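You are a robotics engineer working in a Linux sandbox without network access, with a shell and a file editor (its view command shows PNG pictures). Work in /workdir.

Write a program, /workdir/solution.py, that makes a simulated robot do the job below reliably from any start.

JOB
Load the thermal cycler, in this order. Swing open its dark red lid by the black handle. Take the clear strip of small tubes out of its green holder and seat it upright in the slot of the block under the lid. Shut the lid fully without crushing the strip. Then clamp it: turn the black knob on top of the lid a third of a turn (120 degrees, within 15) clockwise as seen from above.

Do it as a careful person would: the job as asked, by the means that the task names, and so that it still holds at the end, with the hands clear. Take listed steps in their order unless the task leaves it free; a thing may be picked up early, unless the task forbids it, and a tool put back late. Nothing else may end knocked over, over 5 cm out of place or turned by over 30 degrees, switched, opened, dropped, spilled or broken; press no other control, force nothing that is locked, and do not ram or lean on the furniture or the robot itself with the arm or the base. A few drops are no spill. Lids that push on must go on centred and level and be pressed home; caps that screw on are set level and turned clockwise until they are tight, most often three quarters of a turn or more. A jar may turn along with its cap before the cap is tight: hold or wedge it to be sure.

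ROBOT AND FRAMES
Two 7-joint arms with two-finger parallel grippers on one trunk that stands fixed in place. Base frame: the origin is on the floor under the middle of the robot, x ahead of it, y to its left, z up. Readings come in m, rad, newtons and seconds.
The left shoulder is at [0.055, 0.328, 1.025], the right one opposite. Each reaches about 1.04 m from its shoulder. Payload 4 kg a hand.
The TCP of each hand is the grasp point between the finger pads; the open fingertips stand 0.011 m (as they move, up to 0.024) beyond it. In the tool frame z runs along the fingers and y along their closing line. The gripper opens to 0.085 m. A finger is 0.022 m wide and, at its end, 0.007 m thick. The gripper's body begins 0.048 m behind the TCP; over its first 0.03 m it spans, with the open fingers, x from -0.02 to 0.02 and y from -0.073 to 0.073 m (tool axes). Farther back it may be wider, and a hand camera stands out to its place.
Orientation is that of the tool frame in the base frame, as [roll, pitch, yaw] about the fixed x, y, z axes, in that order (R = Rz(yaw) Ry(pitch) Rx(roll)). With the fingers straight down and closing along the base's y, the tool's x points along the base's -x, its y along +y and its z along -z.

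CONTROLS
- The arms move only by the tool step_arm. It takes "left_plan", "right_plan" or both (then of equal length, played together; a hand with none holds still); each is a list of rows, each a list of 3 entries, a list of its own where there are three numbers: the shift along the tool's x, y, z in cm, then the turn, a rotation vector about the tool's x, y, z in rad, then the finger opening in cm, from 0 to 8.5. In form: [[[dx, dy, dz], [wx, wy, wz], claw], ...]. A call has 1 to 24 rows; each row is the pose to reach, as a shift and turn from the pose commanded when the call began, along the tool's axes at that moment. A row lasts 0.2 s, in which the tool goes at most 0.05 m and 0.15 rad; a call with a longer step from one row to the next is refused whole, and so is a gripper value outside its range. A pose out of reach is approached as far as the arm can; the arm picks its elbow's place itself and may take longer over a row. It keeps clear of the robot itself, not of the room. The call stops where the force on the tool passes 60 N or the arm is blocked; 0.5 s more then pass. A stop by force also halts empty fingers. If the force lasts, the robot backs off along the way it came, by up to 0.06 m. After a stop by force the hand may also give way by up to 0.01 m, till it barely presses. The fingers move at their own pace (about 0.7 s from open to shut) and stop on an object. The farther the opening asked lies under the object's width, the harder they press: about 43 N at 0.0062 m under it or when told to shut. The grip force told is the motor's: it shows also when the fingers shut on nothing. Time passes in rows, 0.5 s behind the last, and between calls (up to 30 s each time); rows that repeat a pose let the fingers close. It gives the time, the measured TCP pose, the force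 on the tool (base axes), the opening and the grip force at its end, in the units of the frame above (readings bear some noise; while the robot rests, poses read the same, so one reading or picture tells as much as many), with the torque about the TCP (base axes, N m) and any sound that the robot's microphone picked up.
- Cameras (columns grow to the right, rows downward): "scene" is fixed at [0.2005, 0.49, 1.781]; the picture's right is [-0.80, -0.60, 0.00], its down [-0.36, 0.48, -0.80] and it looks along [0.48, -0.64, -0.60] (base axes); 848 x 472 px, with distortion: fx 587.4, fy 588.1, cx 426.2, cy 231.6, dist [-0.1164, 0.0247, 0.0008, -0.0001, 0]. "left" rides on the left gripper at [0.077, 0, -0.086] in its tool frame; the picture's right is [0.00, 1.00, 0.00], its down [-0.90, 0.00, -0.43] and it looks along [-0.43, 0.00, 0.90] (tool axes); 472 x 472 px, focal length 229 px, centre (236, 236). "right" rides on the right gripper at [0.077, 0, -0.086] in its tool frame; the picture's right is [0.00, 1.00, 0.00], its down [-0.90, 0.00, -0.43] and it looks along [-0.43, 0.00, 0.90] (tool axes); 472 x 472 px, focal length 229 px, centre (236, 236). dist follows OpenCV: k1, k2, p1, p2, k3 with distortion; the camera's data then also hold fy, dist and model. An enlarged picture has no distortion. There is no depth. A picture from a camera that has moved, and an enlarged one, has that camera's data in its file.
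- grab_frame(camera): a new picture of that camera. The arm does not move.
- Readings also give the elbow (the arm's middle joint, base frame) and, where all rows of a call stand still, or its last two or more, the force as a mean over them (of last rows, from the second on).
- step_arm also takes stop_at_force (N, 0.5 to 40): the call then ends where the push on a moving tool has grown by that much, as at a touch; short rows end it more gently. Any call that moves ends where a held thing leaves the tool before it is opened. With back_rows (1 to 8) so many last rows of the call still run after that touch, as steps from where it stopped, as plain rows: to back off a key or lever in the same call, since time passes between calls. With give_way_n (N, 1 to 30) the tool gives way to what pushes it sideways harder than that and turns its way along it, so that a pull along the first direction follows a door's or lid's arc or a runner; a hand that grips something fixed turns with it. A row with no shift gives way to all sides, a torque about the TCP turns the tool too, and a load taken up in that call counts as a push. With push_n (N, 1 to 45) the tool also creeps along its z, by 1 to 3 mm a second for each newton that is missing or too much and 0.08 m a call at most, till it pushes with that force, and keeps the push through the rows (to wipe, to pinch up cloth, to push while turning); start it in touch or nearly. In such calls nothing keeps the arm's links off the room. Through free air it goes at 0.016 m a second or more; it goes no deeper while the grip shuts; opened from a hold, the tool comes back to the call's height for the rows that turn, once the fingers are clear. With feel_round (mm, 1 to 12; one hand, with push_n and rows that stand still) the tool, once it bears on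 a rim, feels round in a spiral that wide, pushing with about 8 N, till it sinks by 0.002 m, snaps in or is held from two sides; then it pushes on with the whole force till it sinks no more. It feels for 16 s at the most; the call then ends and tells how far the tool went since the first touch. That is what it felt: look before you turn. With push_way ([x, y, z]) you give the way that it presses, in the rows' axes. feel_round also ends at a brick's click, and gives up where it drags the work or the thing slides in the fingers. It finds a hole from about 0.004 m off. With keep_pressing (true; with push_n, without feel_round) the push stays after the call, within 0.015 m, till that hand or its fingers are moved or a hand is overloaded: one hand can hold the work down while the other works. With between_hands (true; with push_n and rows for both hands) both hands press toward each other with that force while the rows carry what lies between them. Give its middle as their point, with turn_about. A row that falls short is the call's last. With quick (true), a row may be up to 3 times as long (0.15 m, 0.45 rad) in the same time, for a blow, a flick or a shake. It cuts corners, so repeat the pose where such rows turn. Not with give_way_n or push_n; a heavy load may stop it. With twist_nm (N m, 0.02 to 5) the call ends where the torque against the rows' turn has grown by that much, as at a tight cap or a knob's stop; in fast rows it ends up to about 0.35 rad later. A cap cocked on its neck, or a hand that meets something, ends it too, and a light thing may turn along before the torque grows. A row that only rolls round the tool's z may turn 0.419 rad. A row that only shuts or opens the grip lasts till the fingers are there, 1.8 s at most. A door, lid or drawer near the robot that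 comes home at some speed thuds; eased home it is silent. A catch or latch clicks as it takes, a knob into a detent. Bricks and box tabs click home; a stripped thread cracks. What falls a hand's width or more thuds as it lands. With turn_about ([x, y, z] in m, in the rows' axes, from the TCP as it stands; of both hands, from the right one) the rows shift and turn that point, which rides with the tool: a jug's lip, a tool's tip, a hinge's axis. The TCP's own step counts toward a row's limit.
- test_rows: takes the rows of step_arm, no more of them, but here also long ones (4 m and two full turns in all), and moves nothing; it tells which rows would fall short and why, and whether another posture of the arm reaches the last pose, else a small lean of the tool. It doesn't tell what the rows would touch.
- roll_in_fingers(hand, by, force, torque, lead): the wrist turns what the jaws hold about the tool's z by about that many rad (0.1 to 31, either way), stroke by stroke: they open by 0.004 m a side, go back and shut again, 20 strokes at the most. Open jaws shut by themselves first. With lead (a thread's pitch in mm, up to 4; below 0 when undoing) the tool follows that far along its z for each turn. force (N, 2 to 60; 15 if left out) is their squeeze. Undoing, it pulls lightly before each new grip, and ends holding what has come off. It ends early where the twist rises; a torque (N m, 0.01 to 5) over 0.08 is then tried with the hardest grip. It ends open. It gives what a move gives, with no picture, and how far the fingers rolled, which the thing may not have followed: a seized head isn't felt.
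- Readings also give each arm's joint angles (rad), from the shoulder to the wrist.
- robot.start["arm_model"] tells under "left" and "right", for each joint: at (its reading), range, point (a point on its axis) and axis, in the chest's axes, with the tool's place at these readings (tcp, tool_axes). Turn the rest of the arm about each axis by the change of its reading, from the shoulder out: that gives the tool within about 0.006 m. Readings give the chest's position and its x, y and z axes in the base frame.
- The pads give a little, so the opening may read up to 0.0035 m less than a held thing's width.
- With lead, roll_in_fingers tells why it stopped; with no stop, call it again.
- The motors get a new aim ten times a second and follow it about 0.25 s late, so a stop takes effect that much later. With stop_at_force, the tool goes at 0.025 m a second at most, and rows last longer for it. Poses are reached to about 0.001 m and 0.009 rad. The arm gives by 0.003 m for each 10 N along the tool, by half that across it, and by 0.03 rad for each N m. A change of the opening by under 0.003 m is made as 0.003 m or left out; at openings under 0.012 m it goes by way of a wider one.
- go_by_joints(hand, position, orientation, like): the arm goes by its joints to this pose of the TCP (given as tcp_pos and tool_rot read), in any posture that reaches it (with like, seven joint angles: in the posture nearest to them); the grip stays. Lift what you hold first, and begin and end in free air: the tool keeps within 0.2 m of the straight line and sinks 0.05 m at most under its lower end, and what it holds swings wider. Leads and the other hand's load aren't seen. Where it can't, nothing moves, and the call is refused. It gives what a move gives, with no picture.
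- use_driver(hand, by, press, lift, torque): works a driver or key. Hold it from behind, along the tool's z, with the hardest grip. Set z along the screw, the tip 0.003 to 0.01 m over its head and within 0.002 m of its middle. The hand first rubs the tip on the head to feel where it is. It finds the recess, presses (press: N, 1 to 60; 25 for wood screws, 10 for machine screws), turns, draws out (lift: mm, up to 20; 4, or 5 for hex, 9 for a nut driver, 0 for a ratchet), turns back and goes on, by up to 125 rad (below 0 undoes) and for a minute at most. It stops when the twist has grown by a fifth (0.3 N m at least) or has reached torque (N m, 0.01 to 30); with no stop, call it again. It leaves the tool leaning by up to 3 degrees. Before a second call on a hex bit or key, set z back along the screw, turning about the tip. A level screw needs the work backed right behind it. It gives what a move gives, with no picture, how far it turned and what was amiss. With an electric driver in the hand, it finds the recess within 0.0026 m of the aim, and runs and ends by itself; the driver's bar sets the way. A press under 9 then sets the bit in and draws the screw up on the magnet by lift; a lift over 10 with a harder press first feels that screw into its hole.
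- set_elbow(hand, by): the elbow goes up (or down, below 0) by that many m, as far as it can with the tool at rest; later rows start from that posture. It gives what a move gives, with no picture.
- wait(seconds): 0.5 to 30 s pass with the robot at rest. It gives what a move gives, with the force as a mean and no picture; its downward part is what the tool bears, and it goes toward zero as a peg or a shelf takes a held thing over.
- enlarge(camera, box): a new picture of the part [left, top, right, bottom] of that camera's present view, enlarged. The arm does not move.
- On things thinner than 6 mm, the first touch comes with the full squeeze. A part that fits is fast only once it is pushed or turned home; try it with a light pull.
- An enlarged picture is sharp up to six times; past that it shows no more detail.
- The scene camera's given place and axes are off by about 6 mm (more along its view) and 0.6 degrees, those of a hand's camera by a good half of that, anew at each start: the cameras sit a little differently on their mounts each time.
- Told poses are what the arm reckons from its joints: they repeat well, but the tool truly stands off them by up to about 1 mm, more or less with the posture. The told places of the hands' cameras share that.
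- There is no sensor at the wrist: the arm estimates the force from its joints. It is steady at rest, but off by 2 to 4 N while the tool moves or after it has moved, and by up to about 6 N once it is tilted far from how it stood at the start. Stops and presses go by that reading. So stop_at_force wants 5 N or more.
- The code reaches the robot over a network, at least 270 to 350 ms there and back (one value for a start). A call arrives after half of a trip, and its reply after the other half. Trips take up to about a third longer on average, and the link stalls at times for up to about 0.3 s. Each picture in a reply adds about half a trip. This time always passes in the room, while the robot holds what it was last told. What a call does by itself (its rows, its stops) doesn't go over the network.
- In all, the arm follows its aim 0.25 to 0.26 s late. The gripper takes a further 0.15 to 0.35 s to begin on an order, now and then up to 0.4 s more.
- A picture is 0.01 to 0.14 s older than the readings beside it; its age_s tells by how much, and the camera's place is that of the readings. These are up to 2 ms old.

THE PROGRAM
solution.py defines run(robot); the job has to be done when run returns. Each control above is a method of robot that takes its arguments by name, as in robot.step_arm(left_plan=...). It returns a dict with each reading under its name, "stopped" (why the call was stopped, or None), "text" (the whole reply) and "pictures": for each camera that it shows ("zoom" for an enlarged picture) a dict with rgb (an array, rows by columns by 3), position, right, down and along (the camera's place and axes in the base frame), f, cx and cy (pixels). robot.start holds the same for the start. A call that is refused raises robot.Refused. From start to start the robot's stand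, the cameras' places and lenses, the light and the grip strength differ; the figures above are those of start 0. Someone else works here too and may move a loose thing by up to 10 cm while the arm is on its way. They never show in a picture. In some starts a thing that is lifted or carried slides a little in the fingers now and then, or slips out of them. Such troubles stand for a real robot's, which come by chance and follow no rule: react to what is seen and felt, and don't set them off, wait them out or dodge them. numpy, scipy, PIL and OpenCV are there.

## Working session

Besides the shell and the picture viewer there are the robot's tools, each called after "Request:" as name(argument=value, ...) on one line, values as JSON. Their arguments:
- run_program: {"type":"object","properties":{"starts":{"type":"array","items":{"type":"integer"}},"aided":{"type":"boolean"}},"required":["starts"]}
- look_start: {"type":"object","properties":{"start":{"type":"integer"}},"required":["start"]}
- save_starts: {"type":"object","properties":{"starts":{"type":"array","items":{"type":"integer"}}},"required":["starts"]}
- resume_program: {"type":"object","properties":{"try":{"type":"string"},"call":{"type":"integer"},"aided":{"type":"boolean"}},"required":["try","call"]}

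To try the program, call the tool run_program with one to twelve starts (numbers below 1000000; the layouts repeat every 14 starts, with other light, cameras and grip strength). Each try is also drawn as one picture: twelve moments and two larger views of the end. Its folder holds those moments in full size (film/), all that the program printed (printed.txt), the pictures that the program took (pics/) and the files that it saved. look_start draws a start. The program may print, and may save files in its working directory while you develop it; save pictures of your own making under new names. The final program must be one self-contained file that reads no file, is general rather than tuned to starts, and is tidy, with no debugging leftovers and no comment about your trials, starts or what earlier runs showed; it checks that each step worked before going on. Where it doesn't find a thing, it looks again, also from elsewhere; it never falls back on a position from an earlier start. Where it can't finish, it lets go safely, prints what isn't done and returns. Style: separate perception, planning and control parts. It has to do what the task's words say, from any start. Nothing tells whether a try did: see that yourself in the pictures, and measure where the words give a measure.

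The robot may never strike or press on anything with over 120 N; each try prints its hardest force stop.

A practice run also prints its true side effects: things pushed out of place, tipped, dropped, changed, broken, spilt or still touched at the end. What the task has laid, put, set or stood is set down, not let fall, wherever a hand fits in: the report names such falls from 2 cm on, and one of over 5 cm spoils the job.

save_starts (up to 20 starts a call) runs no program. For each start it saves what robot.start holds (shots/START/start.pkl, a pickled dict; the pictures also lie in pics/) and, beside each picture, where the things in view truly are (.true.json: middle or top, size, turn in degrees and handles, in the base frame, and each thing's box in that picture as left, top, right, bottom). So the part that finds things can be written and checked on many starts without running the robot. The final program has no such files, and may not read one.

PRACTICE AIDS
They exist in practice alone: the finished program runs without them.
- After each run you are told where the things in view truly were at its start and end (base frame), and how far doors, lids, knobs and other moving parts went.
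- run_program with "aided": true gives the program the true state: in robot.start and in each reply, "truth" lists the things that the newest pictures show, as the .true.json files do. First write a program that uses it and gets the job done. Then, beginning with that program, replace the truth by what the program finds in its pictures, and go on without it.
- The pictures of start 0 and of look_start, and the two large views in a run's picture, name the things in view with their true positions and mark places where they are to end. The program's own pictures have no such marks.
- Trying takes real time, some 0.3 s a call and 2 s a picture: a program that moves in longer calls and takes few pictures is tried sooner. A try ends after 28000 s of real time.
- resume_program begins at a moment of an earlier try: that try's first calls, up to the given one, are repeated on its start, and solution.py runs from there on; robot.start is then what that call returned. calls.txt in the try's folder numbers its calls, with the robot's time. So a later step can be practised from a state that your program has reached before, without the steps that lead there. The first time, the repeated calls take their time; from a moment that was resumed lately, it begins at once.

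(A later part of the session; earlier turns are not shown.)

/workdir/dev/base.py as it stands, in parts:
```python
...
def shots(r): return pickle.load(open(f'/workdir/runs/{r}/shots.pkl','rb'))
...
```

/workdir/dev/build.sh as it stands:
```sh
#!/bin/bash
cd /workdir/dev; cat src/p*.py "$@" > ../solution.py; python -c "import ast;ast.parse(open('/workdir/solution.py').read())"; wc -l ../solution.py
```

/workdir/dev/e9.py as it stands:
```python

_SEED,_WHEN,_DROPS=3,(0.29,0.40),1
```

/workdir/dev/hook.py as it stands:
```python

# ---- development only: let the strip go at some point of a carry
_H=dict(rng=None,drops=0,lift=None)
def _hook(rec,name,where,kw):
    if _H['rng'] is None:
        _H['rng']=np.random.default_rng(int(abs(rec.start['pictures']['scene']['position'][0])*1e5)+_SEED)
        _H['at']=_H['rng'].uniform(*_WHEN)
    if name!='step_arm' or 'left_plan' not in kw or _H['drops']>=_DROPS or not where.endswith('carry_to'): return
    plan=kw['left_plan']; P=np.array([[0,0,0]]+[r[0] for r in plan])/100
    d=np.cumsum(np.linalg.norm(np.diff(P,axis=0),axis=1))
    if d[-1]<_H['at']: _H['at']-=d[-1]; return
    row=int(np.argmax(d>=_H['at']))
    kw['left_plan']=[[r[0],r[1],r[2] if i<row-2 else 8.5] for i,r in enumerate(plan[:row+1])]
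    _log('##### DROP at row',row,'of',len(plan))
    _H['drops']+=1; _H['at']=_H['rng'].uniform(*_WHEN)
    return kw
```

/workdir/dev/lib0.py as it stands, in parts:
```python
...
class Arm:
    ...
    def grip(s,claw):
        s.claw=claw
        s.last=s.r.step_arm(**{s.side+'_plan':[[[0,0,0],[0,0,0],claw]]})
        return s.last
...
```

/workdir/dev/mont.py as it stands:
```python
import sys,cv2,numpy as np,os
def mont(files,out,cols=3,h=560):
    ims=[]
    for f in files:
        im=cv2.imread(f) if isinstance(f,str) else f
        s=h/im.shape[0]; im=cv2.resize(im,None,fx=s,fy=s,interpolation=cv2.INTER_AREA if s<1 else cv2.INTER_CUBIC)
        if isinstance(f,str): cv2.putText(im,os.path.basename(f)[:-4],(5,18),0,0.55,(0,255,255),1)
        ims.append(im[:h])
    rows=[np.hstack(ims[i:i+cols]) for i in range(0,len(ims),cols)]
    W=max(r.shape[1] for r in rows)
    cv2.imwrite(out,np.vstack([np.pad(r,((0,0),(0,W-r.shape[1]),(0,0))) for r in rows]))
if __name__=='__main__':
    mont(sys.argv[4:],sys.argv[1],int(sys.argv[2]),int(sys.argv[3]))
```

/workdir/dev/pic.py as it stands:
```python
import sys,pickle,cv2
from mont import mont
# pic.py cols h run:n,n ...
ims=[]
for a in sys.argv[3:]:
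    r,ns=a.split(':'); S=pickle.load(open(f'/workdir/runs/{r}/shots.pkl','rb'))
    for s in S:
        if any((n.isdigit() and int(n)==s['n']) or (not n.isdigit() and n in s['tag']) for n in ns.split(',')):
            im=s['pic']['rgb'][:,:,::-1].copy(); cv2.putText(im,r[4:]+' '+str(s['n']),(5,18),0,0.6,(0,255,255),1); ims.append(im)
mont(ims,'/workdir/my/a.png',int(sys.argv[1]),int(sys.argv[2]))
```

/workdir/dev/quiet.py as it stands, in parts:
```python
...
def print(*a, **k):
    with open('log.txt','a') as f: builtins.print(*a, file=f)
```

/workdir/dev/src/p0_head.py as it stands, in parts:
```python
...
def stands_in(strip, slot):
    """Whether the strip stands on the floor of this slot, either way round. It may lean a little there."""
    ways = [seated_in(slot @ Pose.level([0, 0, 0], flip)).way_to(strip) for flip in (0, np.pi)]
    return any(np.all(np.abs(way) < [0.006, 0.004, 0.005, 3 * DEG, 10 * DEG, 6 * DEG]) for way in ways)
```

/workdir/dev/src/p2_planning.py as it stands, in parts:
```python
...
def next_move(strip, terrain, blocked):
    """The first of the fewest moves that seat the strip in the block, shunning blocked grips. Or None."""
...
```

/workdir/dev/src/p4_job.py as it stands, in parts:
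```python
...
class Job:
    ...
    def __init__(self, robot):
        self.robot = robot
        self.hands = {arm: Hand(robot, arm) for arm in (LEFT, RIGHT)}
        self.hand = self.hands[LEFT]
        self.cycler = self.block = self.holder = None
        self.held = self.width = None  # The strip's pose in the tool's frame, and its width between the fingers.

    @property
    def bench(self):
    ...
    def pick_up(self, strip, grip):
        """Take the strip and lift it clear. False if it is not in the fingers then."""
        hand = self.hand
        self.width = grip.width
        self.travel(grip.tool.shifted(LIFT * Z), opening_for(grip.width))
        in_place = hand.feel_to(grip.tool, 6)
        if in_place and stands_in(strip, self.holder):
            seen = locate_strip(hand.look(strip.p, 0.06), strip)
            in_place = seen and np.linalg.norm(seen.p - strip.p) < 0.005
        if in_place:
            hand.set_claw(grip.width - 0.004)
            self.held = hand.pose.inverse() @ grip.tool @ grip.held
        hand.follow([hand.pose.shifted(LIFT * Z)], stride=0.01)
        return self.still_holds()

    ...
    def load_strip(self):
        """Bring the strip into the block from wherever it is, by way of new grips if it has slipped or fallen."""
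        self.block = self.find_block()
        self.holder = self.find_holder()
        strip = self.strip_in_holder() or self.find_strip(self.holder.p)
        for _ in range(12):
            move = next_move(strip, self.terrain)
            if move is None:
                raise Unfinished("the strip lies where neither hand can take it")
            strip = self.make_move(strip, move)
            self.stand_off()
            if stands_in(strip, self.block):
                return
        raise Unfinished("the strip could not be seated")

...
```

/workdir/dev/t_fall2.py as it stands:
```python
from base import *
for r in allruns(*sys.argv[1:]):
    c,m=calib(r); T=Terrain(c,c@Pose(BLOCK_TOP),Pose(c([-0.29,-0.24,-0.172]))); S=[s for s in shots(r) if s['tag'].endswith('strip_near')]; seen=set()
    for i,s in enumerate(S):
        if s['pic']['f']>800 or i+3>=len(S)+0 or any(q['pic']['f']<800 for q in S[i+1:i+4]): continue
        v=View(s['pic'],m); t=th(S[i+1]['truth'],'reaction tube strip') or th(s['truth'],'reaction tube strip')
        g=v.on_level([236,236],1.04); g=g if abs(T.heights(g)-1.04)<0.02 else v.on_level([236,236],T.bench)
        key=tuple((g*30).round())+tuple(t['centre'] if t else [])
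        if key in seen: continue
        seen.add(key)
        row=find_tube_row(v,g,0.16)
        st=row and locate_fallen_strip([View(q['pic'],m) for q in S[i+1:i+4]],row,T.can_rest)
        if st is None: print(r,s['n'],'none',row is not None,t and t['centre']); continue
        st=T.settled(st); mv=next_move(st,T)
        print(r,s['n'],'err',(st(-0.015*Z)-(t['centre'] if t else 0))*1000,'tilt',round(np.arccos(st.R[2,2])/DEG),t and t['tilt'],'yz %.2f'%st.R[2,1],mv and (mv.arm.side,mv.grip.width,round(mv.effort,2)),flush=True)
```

```bash
cd /workdir/dev; python - <<'E'
def sub(f,a,b):
    s=open(f).read(); assert s.count(a)==1,(f,a,s.count(a)); open(f,'w').write(s.replace(a,b))
P4='src/p4_job.py'
sub(P4,'''        if in_place and stands_in(strip, self.holder):
''','''        if not in_place:
            self.blocked.append(grip.tool)
        elif stands_in(strip, self.holder):
''')
sub(P4,'''between the fingers.
''','''between the fingers.
        self.blocked = []  # Grips on the way to which the hand met something.
''')
sub(P4,'next_move(strip, self.terrain)','next_move(strip, self.terrain, self.blocked)')
E
sed -i 's/find_tube_row(v,g,0.16)/find_tube_row(v,c,g,0.16)/; s/next_move(st,T)/next_move(st,T,[])/' t_fall2.py; python t_fall2.py 022 | awk '!s[$1 $NF]++' | head -30
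printf '\n_SEED,_WHEN,_DROPS=5,(0.22,0.42),1\n' > e9.py; ./build.sh rec.py hook.py e9.py
```

```text
022_start1 48 err [-2.31 -1.53  0.66] tilt 0 0 yz 0.00 None
022_start4 41 none False [0.869, -0.234, 0.913]
022_start4 52 err [-1.17  1.69  1.19] tilt 90 90 yz -0.00 ('right', 0.076, np.float64(1.2))
022_start6 40 none False [0.732, -0.134, 0.913]
022_start7 40 none False [0.84, -0.2, 0.913]
022_start7 55 err [-1.49 -1.06 -2.06] tilt 90 90 yz 0.00 ('left', 0.03, np.float64(1.91))
022_start7 75 err [-0.07  0.39 -2.05] tilt 90 90 yz 0.00 ('left', 0.076, np.float64(0.98))
022_start8 47 err [ 0.44 -0.14  1.43] tilt 90 90 yz 0.00 ('left', 0.076, np.float64(1.2))
022_start8 66 err [-0.75  0.47  1.43] tilt 90 90 yz 0.00 ('left', 0.03, np.float64(0.84))
022_start8 85 err [ 0.97 -0.42  1.43] tilt 90 90 yz -0.00 ('left', 0.076, np.float64(0.81))
022_start8 100 err [1.12 0.08 1.43] tilt 90 90 yz -0.00 ('left', 0.076, np.float64(0.75))
022_start9 40 err [ 0.88 -0.14  2.3 ] tilt 0 0 yz -0.00 ('left', 0.076, np.float64(0.46))
1340 ../solution.py
```

Request:
run_program(starts=[2,3,5,6,10,11,12,13], aided=true)

```text
start 2: the program ran to its end; ended at 266 s after 117 calls; force stops 0; side effects: none; picture: runs/023_start2/film.png
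truly, at the start (base frame, m): cycler lid middle [0.899, 0.14, 1.078], turned to -0.0 degrees (shut 0.0, open 95.0); reaction tube strip middle [0.61, -0.1, 0.929], turned -90.0 degrees; cycler clamp knob middle [0.9, 0.14, 1.108], turned to 0.0 degrees (shut 0.0, open 120.0); cuvette middle [0.64, 0.346, 0.939], turned -90.0 degrees; cuvette middle [0.64, 0.382, 0.939], turned -90.0 degrees; cuvette middle [0.64, 0.418, 0.939], turned -90.0 degrees; cuvette rack middle [0.64, 0.4, 0.921], turned -90.0 degrees; cuvette middle [0.64, 0.454, 0.939], turned -90.0 degrees; cycler cycles dial middle [0.693, 0.22, 0.981], turned to 0.0 degrees (shut 0.0, open 120.0); strip holder middle [0.61, -0.1, 0.917], turned -90.0 degrees; gel tank volts dial middle [0.77, -0.425, 0.985], turned to 0.0 degrees (shut 0.0, open 120.0); photometer power switch middle [0.696, 0.58, 0.97], turned to 7.0 degrees (shut -7.0, open 7.0); gel tank lid middle [0.795, -0.3, 0.976], turned to -0.0 degrees (shut 0.0, open 105.0)
truly, at the end (base frame, m): cycler lid middle [0.899, 0.14, 1.078], turned to -0.0 degrees (shut 0.0, open 95.0); reaction tube strip middle [0.889, 0.139, 1.058], turned 90.0 degrees; cycler block top [0.89, 0.14, 1.043], turned -90.0 degrees; cycler clamp knob middle [0.9, 0.14, 1.108], turned to 120.0 degrees (shut 0.0, open 120.0); cycler start button middle [0.702, 0.145, 0.98], slid to -0.0 (shut 0.0, open 0.004); cycler stop button middle [0.702, 0.095, 0.98], slid to -0.0 (shut 0.0, open 0.004); cycler cycles dial middle [0.693, 0.22, 0.981], turned to 0.0 degrees (shut 0.0, open 120.0); cycler power switch middle [0.703, 0.042, 0.983], turned to 7.0 degrees (shut -7.0, open 7.0); thermal cycler middle [0.86, 0.14, 0.982], turned -90.0 degrees; cuvette middle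 [0.64, 0.346, 0.939], turned -90.0 degrees; cuvette middle [0.64, 0.382, 0.939], turned -90.0 degrees; tip box lid middle [0.95, 0.35, 0.962], turned -82.0 degrees; cuvette middle [0.64, 0.418, 0.939], turned -90.0 degrees; strip holder middle [0.61, -0.1, 0.917], turned -90.0 degrees; cuvette rack middle [0.64, 0.4, 0.921], turned -90.0 degrees; glass beaker middle [0.9, -0.11, 0.965], turned -90.0 degrees
truly, parts that move: cycler lid turns from 0 (shut) to 95 (open) degrees: -0 at the start, -0 to 79.2 on the way, -0 at the end; cycler clamp knob turns from 0 (shut) to 120 (open) degrees: 0 at the start, 0 to 120 on the way, 120 at the end; cycler cycles dial turns from 0 (shut) to 120 (open) degrees: 0 at the start, 0 to 0 on the way, 0 at the end; gel tank volts dial turns from 0 (shut) to 120 (open) degrees: 0 at the start, 0 to 0 on the way, 0 at the end; photometer power switch turns from -7 (shut) to 7 (open) degrees: 7 at the start, 7 to 7 on the way, 7 at the end; gel tank lid turns from 0 (shut) to 105 (open) degrees: -0 at the start, -0 to -0 on the way, -0 at the end; cycler power switch turns from -7 (shut) to 7 (open) degrees: 7 at the start, 7 to 7 on the way, 7 at the end; cycler start button slides from 0 (shut) to 4 (open) mm: -0 at the start, -0 to -0 on the way, -0 at the end
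The strip is seated, and the lid is shut and clamped.

start 3: the program ran to its end; ended at 306 s after 131 calls; force stops 0; side effects: none; picture: runs/023_start3/film.png
truly, at the start (base frame, m): cycler lid middle [0.849, 0.09, 1.078], turned to -0.0 degrees (shut 0.0, open 95.0); reaction tube strip middle [0.56, -0.15, 0.929], turned -90.0 degrees; cycler clamp knob middle [0.85, 0.09, 1.108], turned to 0.0 degrees (shut 0.0, open 120.0); cuvette middle [0.59, 0.332, 0.939], turned -90.0 degrees; cuvette middle [0.59, 0.368, 0.939], turned -90.0 degrees; cuvette middle [0.59, 0.296, 0.939], turned -90.0 degrees; cuvette middle [0.59, 0.404, 0.939], turned -90.0 degrees; cuvette rack middle [0.59, 0.35, 0.921], turned -90.0 degrees; strip holder middle [0.56, -0.15, 0.917], turned -90.0 degrees; cycler cycles dial middle [0.643, 0.17, 0.981], turned to 0.0 degrees (shut 0.0, open 120.0); cycler start button middle [0.652, 0.095, 0.98], slid to -0.0 (shut 0.0, open 0.004); gel tank volts dial middle [0.72, -0.475, 0.985], turned to 0.0 degrees (shut 0.0, open 120.0); gel tank lid middle [0.745, -0.35, 0.976], turned to -0.0 degrees (shut 0.0, open 105.0); cycler stop button middle [0.652, 0.045, 0.98], slid to -0.0 (shut 0.0, open 0.004); gel tank run button middle [0.72, -0.54, 0.978], slid to -0.0 (shut 0.0, open 0.004)
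truly, at the end (base frame, m): cycler lid middle [0.849, 0.09, 1.078], turned to -0.0 degrees (shut 0.0, open 95.0); reaction tube strip middle [0.839, 0.091, 1.058], turned -90.0 degrees; cycler block top [0.84, 0.09, 1.043], turned -90.0 degrees; cycler clamp knob middle [0.85, 0.09, 1.108], turned to 119.7 degrees (shut 0.0, open 120.0); cycler start button middle [0.652, 0.095, 0.98], slid to -0.0 (shut 0.0, open 0.004); cycler stop button middle [0.652, 0.045, 0.98], slid to -0.0 (shut 0.0, open 0.004); cycler cycles dial middle [0.643, 0.17, 0.981], turned to 0.0 degrees (shut 0.0, open 120.0); cycler power switch middle [0.653, -0.008, 0.983], turned to 7.0 degrees (shut -7.0, open 7.0); thermal cycler middle [0.81, 0.09, 0.982], turned -90.0 degrees; tip box lid middle [0.9, 0.3, 0.962], turned -82.0 degrees; strip holder middle [0.56, -0.15, 0.917], turned -90.0 degrees; glass beaker middle [0.85, -0.16, 0.965], turned -90.0 degrees; gel tray middle [0.59, -0.71, 0.925], turned -90.0 degrees
truly, parts that move: cycler lid turns from 0 (shut) to 95 (open) degrees: -0 at the start, -0 to 77.7 on the way, -0 at the end; cycler clamp knob turns from 0 (shut) to 120 (open) degrees: 0 at the start, 0 to 119.7 on the way, 119.7 at the end; cycler cycles dial turns from 0 (shut) to 120 (open) degrees: 0 at the start, 0 to 0 on the way, 0 at the end; cycler start button slides from 0 (shut) to 4 (open) mm: -0 at the start, -0 to -0 on the way, -0 at the end; gel tank volts dial turns from 0 (shut) to 120 (open) degrees: 0 at the start, 0 to 0 on the way, 0 at the end; gel tank lid turns from 0 (shut) to 105 (open) degrees: -0 at the start, -0 to -0 on the way, -0 at the end; cycler stop button slides from 0 (shut) to 4 (open) mm: -0 at the start, -0 to -0 on the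 way, -0 at the end; gel tank run button slides from 0 (shut) to 4 (open) mm: -0 at the start, -0 to -0 on the way, -0 at the end
The strip is seated, and the lid is shut and clamped.

start 5: the program ran to its end; ended at 381 s after 147 calls; force stops 0; side effects: none; picture: runs/023_start5/film.png
truly, at the start (base frame, m): cycler lid middle [0.899, 0.14, 1.078], turned to -0.0 degrees (shut 0.0, open 95.0); reaction tube strip middle [0.61, -0.1, 0.929], turned -90.0 degrees; cycler clamp knob middle [0.9, 0.14, 1.108], turned to 0.0 degrees (shut 0.0, open 120.0); cuvette middle [0.64, 0.346, 0.939], turned -90.0 degrees; cuvette middle [0.64, 0.382, 0.939], turned -90.0 degrees; cuvette middle [0.64, 0.418, 0.939], turned -90.0 degrees; cuvette rack middle [0.64, 0.4, 0.921], turned -90.0 degrees; cuvette middle [0.64, 0.454, 0.939], turned -90.0 degrees; cycler cycles dial middle [0.693, 0.22, 0.981], turned to 0.0 degrees (shut 0.0, open 120.0); strip holder middle [0.61, -0.1, 0.917], turned -90.0 degrees; cycler start button middle [0.702, 0.145, 0.98], slid to -0.0 (shut 0.0, open 0.004); gel tank volts dial middle [0.77, -0.425, 0.985], turned to 0.0 degrees (shut 0.0, open 120.0); cycler stop button middle [0.702, 0.095, 0.98], slid to -0.0 (shut 0.0, open 0.004); photometer power switch middle [0.696, 0.58, 0.97], turned to 7.0 degrees (shut -7.0, open 7.0); gel tank lid middle [0.795, -0.3, 0.976], turned to -0.0 degrees (shut 0.0, open 105.0)
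truly, at the end (base frame, m): cycler lid middle [0.899, 0.14, 1.078], turned to -0.0 degrees (shut 0.0, open 95.0); reaction tube strip middle [0.889, 0.14, 1.058], turned -90.0 degrees; cycler block top [0.89, 0.14, 1.043], turned -90.0 degrees; cycler clamp knob middle [0.9, 0.14, 1.108], turned to 119.9 degrees (shut 0.0, open 120.0); cycler start button middle [0.702, 0.145, 0.98], slid to -0.0 (shut 0.0, open 0.004); cycler stop button middle [0.702, 0.095, 0.98], slid to -0.0 (shut 0.0, open 0.004); cycler cycles dial middle [0.693, 0.22, 0.981], turned to 0.0 degrees (shut 0.0, open 120.0); cycler power switch middle [0.703, 0.042, 0.983], turned to 7.0 degrees (shut -7.0, open 7.0); thermal cycler middle [0.86, 0.14, 0.982], turned -90.0 degrees; cuvette middle [0.64, 0.346, 0.939], turned -90.0 degrees; cuvette middle [0.64, 0.382, 0.939], turned -90.0 degrees; tip box lid middle [0.95, 0.35, 0.962], turned -82.0 degrees; strip holder middle [0.61, -0.1, 0.917], turned -90.0 degrees; cuvette rack middle [0.64, 0.4, 0.921], turned -90.0 degrees; glass beaker middle [0.9, -0.11, 0.965], turned -90.0 degrees; gel tray middle [0.64, -0.66, 0.925], turned -90.0 degrees
truly, parts that move: cycler lid turns from 0 (shut) to 95 (open) degrees: -0 at the start, -0 to 77.3 on the way, -0 at the end; cycler clamp knob turns from 0 (shut) to 120 (open) degrees: 0 at the start, 0 to 120 on the way, 119.9 at the end; cycler cycles dial turns from 0 (shut) to 120 (open) degrees: 0 at the start, 0 to 0 on the way, 0 at the end; cycler start button slides from 0 (shut) to 4 (open) mm: -0 at the start, -0 to -0 on the way, -0 at the end; gel tank volts dial turns from 0 (shut) to 120 (open) degrees: 0 at the start, 0 to 0 on the way, 0 at the end; cycler stop button slides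 from 0 (shut) to 4 (open) mm: -0 at the start, -0 to -0 on the way, -0 at the end; photometer power switch turns from -7 (shut) to 7 (open) degrees: 7 at the start, 7 to 7 on the way, 7 at the end; gel tank lid turns from 0 (shut) to 105 (open) degrees: -0 at the start, -0 to -0 on the way, -0 at the end
The strip is seated, and the lid is shut and clamped.

start 6: the program ran to its end; ended at 198 s after 96 calls; force stops 0; side effects: none; picture: runs/023_start6/film.png
truly, at the start (base frame, m): cycler lid middle [0.849, 0.09, 1.078], turned to -0.0 degrees (shut 0.0, open 95.0); reaction tube strip middle [0.56, -0.15, 0.929], turned -90.0 degrees; cycler clamp knob middle [0.85, 0.09, 1.108], turned to 0.0 degrees (shut 0.0, open 120.0); cuvette middle [0.59, 0.332, 0.939], turned -90.0 degrees; cuvette middle [0.59, 0.368, 0.939], turned -90.0 degrees; cuvette middle [0.59, 0.296, 0.939], turned -90.0 degrees; cuvette middle [0.59, 0.404, 0.939], turned -90.0 degrees; cuvette rack middle [0.59, 0.35, 0.921], turned -90.0 degrees; strip holder middle [0.56, -0.15, 0.917], turned -90.0 degrees; cycler cycles dial middle [0.643, 0.17, 0.981], turned to 0.0 degrees (shut 0.0, open 120.0); photometer power switch middle [0.646, 0.53, 0.97], turned to 7.0 degrees (shut -7.0, open 7.0); gel tank volts dial middle [0.72, -0.475, 0.985], turned to 0.0 degrees (shut 0.0, open 120.0); gel tank lid middle [0.745, -0.35, 0.976], turned to -0.0 degrees (shut 0.0, open 105.0); gel tank run button middle [0.72, -0.54, 0.978], slid to -0.0 (shut 0.0, open 0.004)
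truly, at the end (base frame, m): cycler lid middle [0.849, 0.09, 1.078], turned to -0.0 degrees (shut 0.0, open 95.0); reaction tube strip middle [0.84, 0.09, 1.058], turned -90.0 degrees; cycler block top [0.84, 0.09, 1.043], turned -90.0 degrees; cycler clamp knob middle [0.85, 0.09, 1.108], turned to 120.0 degrees (shut 0.0, open 120.0); cycler start button middle [0.652, 0.095, 0.98], slid to -0.0 (shut 0.0, open 0.004); cycler stop button middle [0.652, 0.045, 0.98], slid to -0.0 (shut 0.0, open 0.004); cycler cycles dial middle [0.643, 0.17, 0.981], turned to 0.0 degrees (shut 0.0, open 120.0); cycler power switch middle [0.653, -0.008, 0.983], turned to 7.0 degrees (shut -7.0, open 7.0); thermal cycler middle [0.81, 0.09, 0.982], turned -90.0 degrees; tip box lid middle [0.9, 0.3, 0.962], turned -82.0 degrees; strip holder middle [0.56, -0.15, 0.917], turned -90.0 degrees; glass beaker middle [0.85, -0.16, 0.965], turned -90.0 degrees; pipette tip box middle [0.9, 0.3, 0.936], turned -82.0 degrees; gel tray middle [0.59, -0.71, 0.925], turned -90.0 degrees
truly, parts that move: cycler lid turns from 0 (shut) to 95 (open) degrees: -0 at the start, -0 to 78 on the way, -0 at the end; cycler clamp knob turns from 0 (shut) to 120 (open) degrees: 0 at the start, 0 to 120 on the way, 120 at the end; cycler cycles dial turns from 0 (shut) to 120 (open) degrees: 0 at the start, 0 to 0 on the way, 0 at the end; photometer power switch turns from -7 (shut) to 7 (open) degrees: 7 at the start, 7 to 7 on the way, 7 at the end; gel tank volts dial turns from 0 (shut) to 120 (open) degrees: 0 at the start, 0 to 0 on the way, 0 at the end; gel tank lid turns from 0 (shut) to 105 (open) degrees: -0 at the start, -0 to -0 on the way, -0 at the end; gel tank run button slides from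 0 (shut) to 4 (open) mm: -0 at the start, -0 to -0 on the way, -0 at the end; cycler start button slides from 0 (shut) to 4 (open) mm: -0 at the start, -0 to -0 on the way, -0 at the end
The strip is seated, and the lid is shut and clamped.

start 10: the program ran to its end; ended at 191 s after 95 calls; force stops 0; side effects: none; picture: runs/023_start10/film.png
truly, at the start (base frame, m): cycler lid middle [0.899, 0.09, 1.078], turned to -0.0 degrees (shut 0.0, open 95.0); reaction tube strip middle [0.61, -0.15, 0.929], turned -90.0 degrees; cycler clamp knob middle [0.9, 0.09, 1.108], turned to 0.0 degrees (shut 0.0, open 120.0); cuvette middle [0.64, 0.332, 0.939], turned -90.0 degrees; cuvette middle [0.64, 0.368, 0.939], turned -90.0 degrees; cuvette middle [0.64, 0.296, 0.939], turned -90.0 degrees; cuvette middle [0.64, 0.404, 0.939], turned -90.0 degrees; cuvette rack middle [0.64, 0.35, 0.921], turned -90.0 degrees; strip holder middle [0.61, -0.15, 0.917], turned -90.0 degrees; cycler cycles dial middle [0.693, 0.17, 0.981], turned to 0.0 degrees (shut 0.0, open 120.0); photometer power switch middle [0.696, 0.53, 0.97], turned to 7.0 degrees (shut -7.0, open 7.0); cycler start button middle [0.702, 0.095, 0.98], slid to -0.0 (shut 0.0, open 0.004); gel tank volts dial middle [0.77, -0.475, 0.985], turned to 0.0 degrees (shut 0.0, open 120.0); gel tank lid middle [0.795, -0.35, 0.976], turned to -0.0 degrees (shut 0.0, open 105.0)
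truly, at the end (base frame, m): cycler lid middle [0.899, 0.09, 1.078], turned to -0.0 degrees (shut 0.0, open 95.0); reaction tube strip middle [0.89, 0.089, 1.058], turned -89.0 degrees; cycler block top [0.89, 0.09, 1.043], turned -90.0 degrees; cycler clamp knob middle [0.9, 0.09, 1.108], turned to 120.0 degrees (shut 0.0, open 120.0); cycler start button middle [0.702, 0.095, 0.98], slid to -0.0 (shut 0.0, open 0.004); cycler stop button middle [0.702, 0.045, 0.98], slid to -0.0 (shut 0.0, open 0.004); cycler cycles dial middle [0.693, 0.17, 0.981], turned to 0.0 degrees (shut 0.0, open 120.0); cycler power switch middle [0.703, -0.008, 0.983], turned to 7.0 degrees (shut -7.0, open 7.0); thermal cycler middle [0.86, 0.09, 0.982], turned -90.0 degrees; cuvette middle [0.64, 0.296, 0.939], turned -90.0 degrees; tip box lid middle [0.95, 0.3, 0.962], turned -82.0 degrees; cuvette rack middle [0.64, 0.35, 0.921], turned -90.0 degrees; strip holder middle [0.61, -0.15, 0.917], turned -90.0 degrees; glass beaker middle [0.9, -0.16, 0.965], turned -90.0 degrees
truly, parts that move: cycler lid turns from 0 (shut) to 95 (open) degrees: -0 at the start, -0 to 77.2 on the way, -0 at the end; cycler clamp knob turns from 0 (shut) to 120 (open) degrees: 0 at the start, 0 to 120 on the way, 120 at the end; cycler cycles dial turns from 0 (shut) to 120 (open) degrees: 0 at the start, 0 to 0 on the way, 0 at the end; photometer power switch turns from -7 (shut) to 7 (open) degrees: 7 at the start, 7 to 7 on the way, 7 at the end; cycler start button slides from 0 (shut) to 4 (open) mm: -0 at the start, -0 to -0 on the way, -0 at the end; gel tank volts dial turns from 0 (shut) to 120 (open) degrees: 0 at the start, 0 to 0 on the way, 0 at the end; gel tank lid turns from 0 (shut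) to 105 (open) degrees: -0 at the start, -0 to -0 on the way, -0 at the end; cycler stop button slides from 0 (shut) to 4 (open) mm: -0 at the start, -0 to -0 on the way, -0 at the end
The strip is seated, and the lid is shut and clamped.

start 11: the program ran to its end; ended at 194 s after 95 calls; force stops 0; side effects: none; picture: runs/023_start11/film.png
truly, at the start (base frame, m): cycler lid middle [0.899, 0.14, 1.078], turned to -0.0 degrees (shut 0.0, open 95.0); reaction tube strip middle [0.61, -0.1, 0.929], turned -90.0 degrees; cycler clamp knob middle [0.9, 0.14, 1.108], turned to 0.0 degrees (shut 0.0, open 120.0); cuvette middle [0.64, 0.346, 0.939], turned -90.0 degrees; cuvette middle [0.64, 0.382, 0.939], turned -90.0 degrees; cuvette middle [0.64, 0.418, 0.939], turned -90.0 degrees; cuvette rack middle [0.64, 0.4, 0.921], turned -90.0 degrees; cuvette middle [0.64, 0.454, 0.939], turned -90.0 degrees; cycler cycles dial middle [0.693, 0.22, 0.981], turned to 0.0 degrees (shut 0.0, open 120.0); strip holder middle [0.61, -0.1, 0.917], turned -90.0 degrees; cycler start button middle [0.702, 0.145, 0.98], slid to -0.0 (shut 0.0, open 0.004); gel tank volts dial middle [0.77, -0.425, 0.985], turned to 0.0 degrees (shut 0.0, open 120.0); cycler stop button middle [0.702, 0.095, 0.98], slid to -0.0 (shut 0.0, open 0.004); gel tank lid middle [0.795, -0.3, 0.976], turned to -0.0 degrees (shut 0.0, open 105.0)
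truly, at the end (base frame, m): cycler lid middle [0.899, 0.14, 1.078], turned to -0.0 degrees (shut 0.0, open 95.0); reaction tube strip middle [0.891, 0.141, 1.058], turned -90.0 degrees; cycler block top [0.89, 0.14, 1.043], turned -90.0 degrees; cycler clamp knob middle [0.9, 0.14, 1.108], turned to 120.0 degrees (shut 0.0, open 120.0); cycler start button middle [0.702, 0.145, 0.98], slid to -0.0 (shut 0.0, open 0.004); cycler stop button middle [0.702, 0.095, 0.98], slid to -0.0 (shut 0.0, open 0.004); cycler cycles dial middle [0.693, 0.22, 0.981], turned to 0.0 degrees (shut 0.0, open 120.0); cycler power switch middle [0.703, 0.042, 0.983], turned to 7.0 degrees (shut -7.0, open 7.0); thermal cycler middle [0.86, 0.14, 0.982], turned -90.0 degrees; cuvette middle [0.64, 0.346, 0.939], turned -90.0 degrees; cuvette middle [0.64, 0.382, 0.939], turned -90.0 degrees; strip holder middle [0.61, -0.1, 0.917], turned -90.0 degrees; tip box lid middle [0.95, 0.35, 0.962], turned -82.0 degrees; cuvette middle [0.64, 0.418, 0.939], turned -90.0 degrees; cuvette rack middle [0.64, 0.4, 0.921], turned -90.0 degrees; glass beaker middle [0.9, -0.11, 0.965], turned -90.0 degrees
truly, parts that move: cycler lid turns from 0 (shut) to 95 (open) degrees: -0 at the start, -0 to 77.9 on the way, -0 at the end; cycler clamp knob turns from 0 (shut) to 120 (open) degrees: 0 at the start, 0 to 120 on the way, 120 at the end; cycler cycles dial turns from 0 (shut) to 120 (open) degrees: 0 at the start, 0 to 0 on the way, 0 at the end; cycler start button slides from 0 (shut) to 4 (open) mm: -0 at the start, -0 to -0 on the way, -0 at the end; gel tank volts dial turns from 0 (shut) to 120 (open) degrees: 0 at the start, 0 to 0 on the way, 0 at the end; cycler stop button slides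 from 0 (shut) to 4 (open) mm: -0 at the start, -0 to -0 on the way, -0 at the end; gel tank lid turns from 0 (shut) to 105 (open) degrees: -0 at the start, -0 to -0 on the way, -0 at the end; cycler power switch turns from -7 (shut) to 7 (open) degrees: 7 at the start, 7 to 7 on the way, 7 at the end
The strip is seated, and the lid is shut and clamped.

start 12: the program ran to its end; ended at 684 s after 258 calls; force stops 0; side effects: none; picture: runs/023_start12/film.png
truly, at the start (base frame, m): cycler lid middle [0.899, 0.14, 1.078], turned to -0.0 degrees (shut 0.0, open 95.0); reaction tube strip middle [0.61, -0.1, 0.929], turned -90.0 degrees; cycler clamp knob middle [0.9, 0.14, 1.108], turned to 0.0 degrees (shut 0.0, open 120.0); cuvette middle [0.64, 0.346, 0.939], turned -90.0 degrees; cuvette middle [0.64, 0.382, 0.939], turned -90.0 degrees; cuvette middle [0.64, 0.418, 0.939], turned -90.0 degrees; cuvette rack middle [0.64, 0.4, 0.921], turned -90.0 degrees; cuvette middle [0.64, 0.454, 0.939], turned -90.0 degrees; cycler cycles dial middle [0.693, 0.22, 0.981], turned to 0.0 degrees (shut 0.0, open 120.0); strip holder middle [0.61, -0.1, 0.917], turned -90.0 degrees; cycler start button middle [0.702, 0.145, 0.98], slid to -0.0 (shut 0.0, open 0.004); gel tank volts dial middle [0.77, -0.425, 0.985], turned to 0.0 degrees (shut 0.0, open 120.0); cycler stop button middle [0.702, 0.095, 0.98], slid to -0.0 (shut 0.0, open 0.004); photometer power switch middle [0.696, 0.58, 0.97], turned to 7.0 degrees (shut -7.0, open 7.0); gel tank lid middle [0.795, -0.3, 0.976], turned to -0.0 degrees (shut 0.0, open 105.0)
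truly, at the end (base frame, m): cycler lid middle [1.02, 0.14, 1.168], turned to 76.7 degrees (shut 0.0, open 95.0); reaction tube strip middle [0.602, 0.12, 0.913], turned 0.0 degrees; cycler block top [0.89, 0.14, 1.043], turned -90.0 degrees; cycler start button middle [0.702, 0.145, 0.98], slid to -0.0 (shut 0.0, open 0.004); cycler cycles dial middle [0.693, 0.22, 0.981], turned to 0.0 degrees (shut 0.0, open 120.0); cycler stop button middle [0.702, 0.095, 0.98], slid to -0.0 (shut 0.0, open 0.004); cycler power switch middle [0.703, 0.042, 0.983], turned to 7.0 degrees (shut -7.0, open 7.0); gel tray middle [0.64, -0.66, 0.925], turned -90.0 degrees
truly, parts that move: cycler lid turns from 0 (shut) to 95 (open) degrees: -0 at the start, -0 to 76.7 on the way, 76.7 at the end; cycler clamp knob turns from 0 (shut) to 120 (open) degrees: 0 at the start, 0 to 0 on the way, 0 at the end; cycler cycles dial turns from 0 (shut) to 120 (open) degrees: 0 at the start, 0 to 0 on the way, 0 at the end; cycler start button slides from 0 (shut) to 4 (open) mm: -0 at the start, -0 to -0 on the way, -0 at the end; gel tank volts dial turns from 0 (shut) to 120 (open) degrees: 0 at the start, 0 to 0 on the way, 0 at the end; cycler stop button slides from 0 (shut) to 4 (open) mm: -0 at the start, -0 to -0 on the way, -0 at the end; photometer power switch turns from -7 (shut) to 7 (open) degrees: 7 at the start, 7 to 7 on the way, 7 at the end; gel tank lid turns from 0 (shut) to 105 (open) degrees: -0 at the start, -0 to -0 on the way, -0 at the end
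Stopped: the strip could not be seated. Not done: seat the strip, shut the lid, turn the knob, clear the hand.

start 13: the program ran to its end; ended at 361 s after 129 calls; force stops 0; side effects: none; picture: runs/023_start13/film.png
truly, at the start (base frame, m): cycler lid middle [0.899, 0.14, 1.078], turned to -0.0 degrees (shut 0.0, open 95.0); reaction tube strip middle [0.61, -0.1, 0.929], turned -90.0 degrees; cycler clamp knob middle [0.9, 0.14, 1.108], turned to 0.0 degrees (shut 0.0, open 120.0); cuvette middle [0.64, 0.346, 0.939], turned -90.0 degrees; cuvette middle [0.64, 0.382, 0.939], turned -90.0 degrees; cuvette middle [0.64, 0.418, 0.939], turned -90.0 degrees; cuvette rack middle [0.64, 0.4, 0.921], turned -90.0 degrees; cuvette middle [0.64, 0.454, 0.939], turned -90.0 degrees; cycler cycles dial middle [0.693, 0.22, 0.981], turned to 0.0 degrees (shut 0.0, open 120.0); strip holder middle [0.61, -0.1, 0.917], turned -90.0 degrees; cycler start button middle [0.702, 0.145, 0.98], slid to -0.0 (shut 0.0, open 0.004); gel tank volts dial middle [0.77, -0.425, 0.985], turned to 0.0 degrees (shut 0.0, open 120.0); cycler stop button middle [0.702, 0.095, 0.98], slid to -0.0 (shut 0.0, open 0.004); photometer power switch middle [0.696, 0.58, 0.97], turned to 7.0 degrees (shut -7.0, open 7.0); gel tank lid middle [0.795, -0.3, 0.976], turned to -0.0 degrees (shut 0.0, open 105.0)
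truly, at the end (base frame, m): cycler lid middle [1.019, 0.14, 1.168], turned to 76.1 degrees (shut 0.0, open 95.0); reaction tube strip middle [0.6, 0.116, 0.913], turned -155.0 degrees; cycler block top [0.89, 0.14, 1.043], turned -90.0 degrees; cycler start button middle [0.702, 0.145, 0.98], slid to -0.0 (shut 0.0, open 0.004); cycler cycles dial middle [0.693, 0.22, 0.981], turned to 0.0 degrees (shut 0.0, open 120.0); cycler stop button middle [0.702, 0.095, 0.98], slid to -0.0 (shut 0.0, open 0.004); cycler power switch middle [0.703, 0.042, 0.983], turned to 7.0 degrees (shut -7.0, open 7.0); gel tray middle [0.64, -0.66, 0.925], turned -90.0 degrees
truly, parts that move: cycler lid turns from 0 (shut) to 95 (open) degrees: -0 at the start, -0 to 76.1 on the way, 76.1 at the end; cycler clamp knob turns from 0 (shut) to 120 (open) degrees: 0 at the start, 0 to 0 on the way, 0 at the end; cycler cycles dial turns from 0 (shut) to 120 (open) degrees: 0 at the start, 0 to 0 on the way, 0 at the end; cycler start button slides from 0 (shut) to 4 (open) mm: -0 at the start, -0 to -0 on the way, -0 at the end; gel tank volts dial turns from 0 (shut) to 120 (open) degrees: 0 at the start, 0 to 0 on the way, 0 at the end; cycler stop button slides from 0 (shut) to 4 (open) mm: -0 at the start, -0 to -0 on the way, -0 at the end; photometer power switch turns from -7 (shut) to 7 (open) degrees: 7 at the start, 7 to 7 on the way, 7 at the end; gel tank lid turns from 0 (shut) to 105 (open) degrees: -0 at the start, -0 to -0 on the way, -0 at the end
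Stopped: the strip lies where neither hand can take it. Not done: seat the strip, shut the lid, turn the knob, clear the hand.
```

```bash
cd /workdir/dev; for s in 12 13; do echo == $s; ./lg3 023_start$s | head -44; done
```

```text
== 12
##### DROP at row 12 of 23
37 seat/carry_to l t72 [ 756.4 -27.6 1109.2] w 85.1 0.2 heard: thud
44 strip_near ([0.744, -0.05, 0.913], -3.0, 90)
 = settled middle [744.9 -50.9 913.5] up [0.04, 1.0, -0.0]
 = next_move MOVE left w0.03 sk15 e1.28 grip [713.8 -52.1 935.8] z[ 0.7 0.2 -0.7] x[0.7 0.2 0.7] goal [600.4 135.1 913.5] up[0. 1.
49 pick_up l t110 [712.7 -51.9 935.7] w 59.9 0.1 
50 pick_up l t112 [713. -51.8 936.6] w 31.9 26.6 
51 pick_up l t113 [712.9 -51.2 966.2] w 31.9 26.3 
52 put_down/carry_to l t117 [568.6 119.6 950.5] w 31.9 26.0 
53 put_down l t120 [568.6 119.3 936.7] w 31.9 25.8 stopped in row 11 (left hand): t
54 put_down l t122 [568.7 119.3 936.7] w 31.9 25.6 stopped in row 4 (left hand): th
63 strip_near ([0.6, 0.114, 0.913], -13.0, 90)
 = settled middle [599.3 113.4 913.5] up [0.24, 0.97, -0.0]
 = next_move MOVE left w0.03 sk0 e0.75 grip [594.6 114.6 937.1] z[ 0.6 -0.1 -0.8] x[ 0.8 -0.2 0.6] goal [600.4 135.1 913.5] up[0. 
68 pick_up l t167 [594.2 114.9 936.5] w 60.5 0.0 
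69 pick_up l t169 [594.1 114.7 937. ] w 30.0 15.8 
70 pick_up l t171 [593.7 114.3 966.7] w 30.0 16.0 
71 put_down/carry_to l t173 [595.4 120.2 952.3] w 30.0 15.8 
72 put_down l t176 [595.9 119.8 937.1] w 30.0 16.0 stopped in row 11 (left hand): t
73 put_down l t177 [596. 119.8 937.1] w 30.0 15.6 stopped in row 4 (left hand): th
82 strip_near ([0.602, 0.12, 0.913], 1.0, 90)
 = settled middle [601.5 119.7 913.5] up [-0.01, 1.0, -0.0]
 = next_move MOVE left w0.03 sk0 e0.75 grip [596.6 119.6 937.1] z[ 0.6 0. -0.8] x[0.8 0. 0.6] goal [600.4 135.1 913.5] up[0. 1. 0.
87 pick_up l t223 [597. 119.3 936.7] w 59.9 0.0 
88 pick_up l t225 [597. 119.6 937. ] w 30.0 16.1 
89 pick_up l t226 [596.5 119.9 966.9] w 30.0 16.0 
90 put_down/carry_to l t228 [596. 120. 951.6] w 30.0 16.6 
91 put_down l t231 [596.9 120. 937.1] w 30.0 16.3 stopped in row 11 (left hand): t
92 put_down l t232 [596.5 120.1 937.1] w 30.0 16.0 stopped in row 4 (left hand): th
101 strip_near ([0.601, 0.12, 0.913], 0.0, 90)
 = settled middle [600.9 120.2 913.5] up [0.01, 1.0, -0.0]
 = next_move MOVE left w0.03 sk0 e0.75 grip [596.1 120.2 937.1] z[ 0.6 -0. -0.8] x[ 0.8 -0. 0.6] goal [600.4 135.1 913.5] up[0. 1.
106 pick_up l t278 [596.1 119.9 936.8] w 59.9 0.1 
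107 pick_up l t280 [596. 119.9 936.5] w 30.0 16.6 
108 pick_up l t281 [596. 120. 967.5] w 30.0 16.4 
109 put_down/carry_to l t283 [595.5 119.7 950.6] w 30.0 16.9 
110 put_down l t286 [595.5 119.4 936.6] w 30.0 16.2 stopped in row 10 (left hand): t
111 put_down l t287 [595.8 119.4 936.6] w 30.0 16.3 stopped in row 4 (left hand): th
120 strip_near ([0.601, 0.12, 0.913], 1.0, 90)
 = settled middle [601.1 119.7 913.5] up [-0.01, 1.0, -0.0]
 = next_move MOVE left w0.03 sk0 e0.75 grip [596.3 119.7 937.1] z[ 0.6 0. -0.8] x[0.8 0. 0.6] goal [600.4 135.1 913.5] up[0. 1. 0.
125 pick_up l t328 [595.8 119.3 936.8] w 59.9 0.0 
126 pick_up l t330 [596. 118.9 937.3] w 30.0 16.0 
127 pick_up l t331 [596.3 119.8 967.2] w 30.0 16.5 
== 13
##### DROP at row 12 of 23
38 seat/carry_to l t71 [ 758.7 -28.3 1110.1] w 84.8 0.0 heard: thud
45 strip_near ([0.827, -0.047, 0.913], -79.0, 90)
 = settled middle [827.1 -47.2 914.8] up [-0.98, -0.2, -0.0]
 = next_move MOVE right w0.03 sk-30 e2.76 grip [817.8 -40.2 933.9] z[ 0.3 0.8 -0.5] x[0.2 0.5 0.9] goal [595.2 134. 914.8] up[-0.3
53 pick_up/travel r t124 [818.7 -40.4 964.2] w 59.9 0.1 
54 pick_up r t126 [818.1 -40. 933.8] w 60.5 0.0 
55 pick_up r t128 [818.3 -39.8 938.2] w 26.0 0.0 
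56 pick_up r t130 [818. -39. 964.5] w 26.3 0.1 
68 strip_near ([0.823, -0.048, 0.913], -88.0, 90)
 = settled middle [823.6 -48.2 914.8] up [-1.0, -0.0, -0.0]
 = next_move MOVE right w0.03 sk-15 e2.13 grip [819.5 -41.1 933.9] z[ 0.2 0.8 -0.5] x[0.1 0.5 0.9] goal [595.2 134. 914.8] up[-0.3
76 pick_up/travel r t201 [819.2 -40.8 964.3] w 59.9 0.0 
77 pick_up r t203 [819.9 -41.4 933.3] w 60.5 0.0 
78 pick_up r t205 [820. -41.5 934.1] w 31.6 33.3 
79 pick_up r t206 [820. -41.7 963.4] w 31.6 33.6 
80 put_down/carry_to r t211 [605.7 121.2 949.4] w 31.6 32.6 
81 put_down r t214 [605.4 121. 934. ] w 31.6 33.0 stopped in row 11 (right hand): 
82 put_down r t216 [605.3 121.2 934. ] w 31.6 32.9 stopped in row 4 (right hand): t
 = find_tube_row None
107 strip_in_holder ([0.6, 0.116, 0.913], -155.0, 90)
 = find_tube_row None
 = find_tube_row None
 = find_tube_row None
124 strip_near ([0.6, 0.116, 0.913], -155.0, 90)
 = settled middle [948.1 343.7 903.8] up [0.95, 0.17, -0.26]
 = next_move None
128 let_go l t358 [ 550.2 150.2 1299.7] w 84.8 0.1 
129 let_go l t360 [ 508.7 149.8 1328.7] w 84.8 0.0 
```

```bash
cd /workdir/dev; grep -n 'enlarge' ../runs/023_start13/log.txt | awk '$0~/strip_near/' | cut -c1-120 | sed -n 9,20p; python - <<'E'
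from base import *
n=[s['n'] for s in shots('023_start13') if s['tag'].endswith('strip_near') and s['n']>82]; print(n)
os.system('python pic.py 3 380 023_start13:'+','.join(map(str,n[:3]+n[-4:-1])))
E
```

```text
110:91 load_strip/make_move/find_strip/strip_near enlarge left ([0.6, 0.116, 0.913], -155.0, 90)
112:92 load_strip/make_move/find_strip/strip_near enlarge left ([0.6, 0.116, 0.913], -155.0, 90)
114:94 load_strip/make_move/find_strip/strip_near enlarge left ([0.6, 0.116, 0.913], -155.0, 90)
116:96 load_strip/make_move/find_strip/strip_near enlarge left ([0.6, 0.116, 0.913], -155.0, 90)
119:98 load_strip/make_move/find_strip/strip_near enlarge left ([0.6, 0.116, 0.913], -155.0, 90)
121:99 load_strip/make_move/find_strip/strip_near enlarge left ([0.6, 0.116, 0.913], -155.0, 90)
123:101 load_strip/make_move/find_strip/strip_near enlarge left ([0.6, 0.116, 0.913], -155.0, 90)
125:103 load_strip/make_move/find_strip/strip_near enlarge left ([0.6, 0.116, 0.913], -155.0, 90)
128:105 load_strip/make_move/find_strip/strip_near enlarge left ([0.6, 0.116, 0.913], -155.0, 90)
135:109 load_strip/make_move/find_strip/strip_near enlarge left ([0.6, 0.116, 0.913], -155.0, 90)
146:115 load_strip/make_move/find_strip/strip_near enlarge left ([0.6, 0.116, 0.913], -155.0, 90)
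149:117 load_strip/make_move/find_strip/strip_near enlarge left ([0.6, 0.116, 0.913], -155.0, 90)
[91, 92, 94, 96, 98, 99, 101, 103, 105, 109, 115, 117, 119, 120, 122, 124]
```

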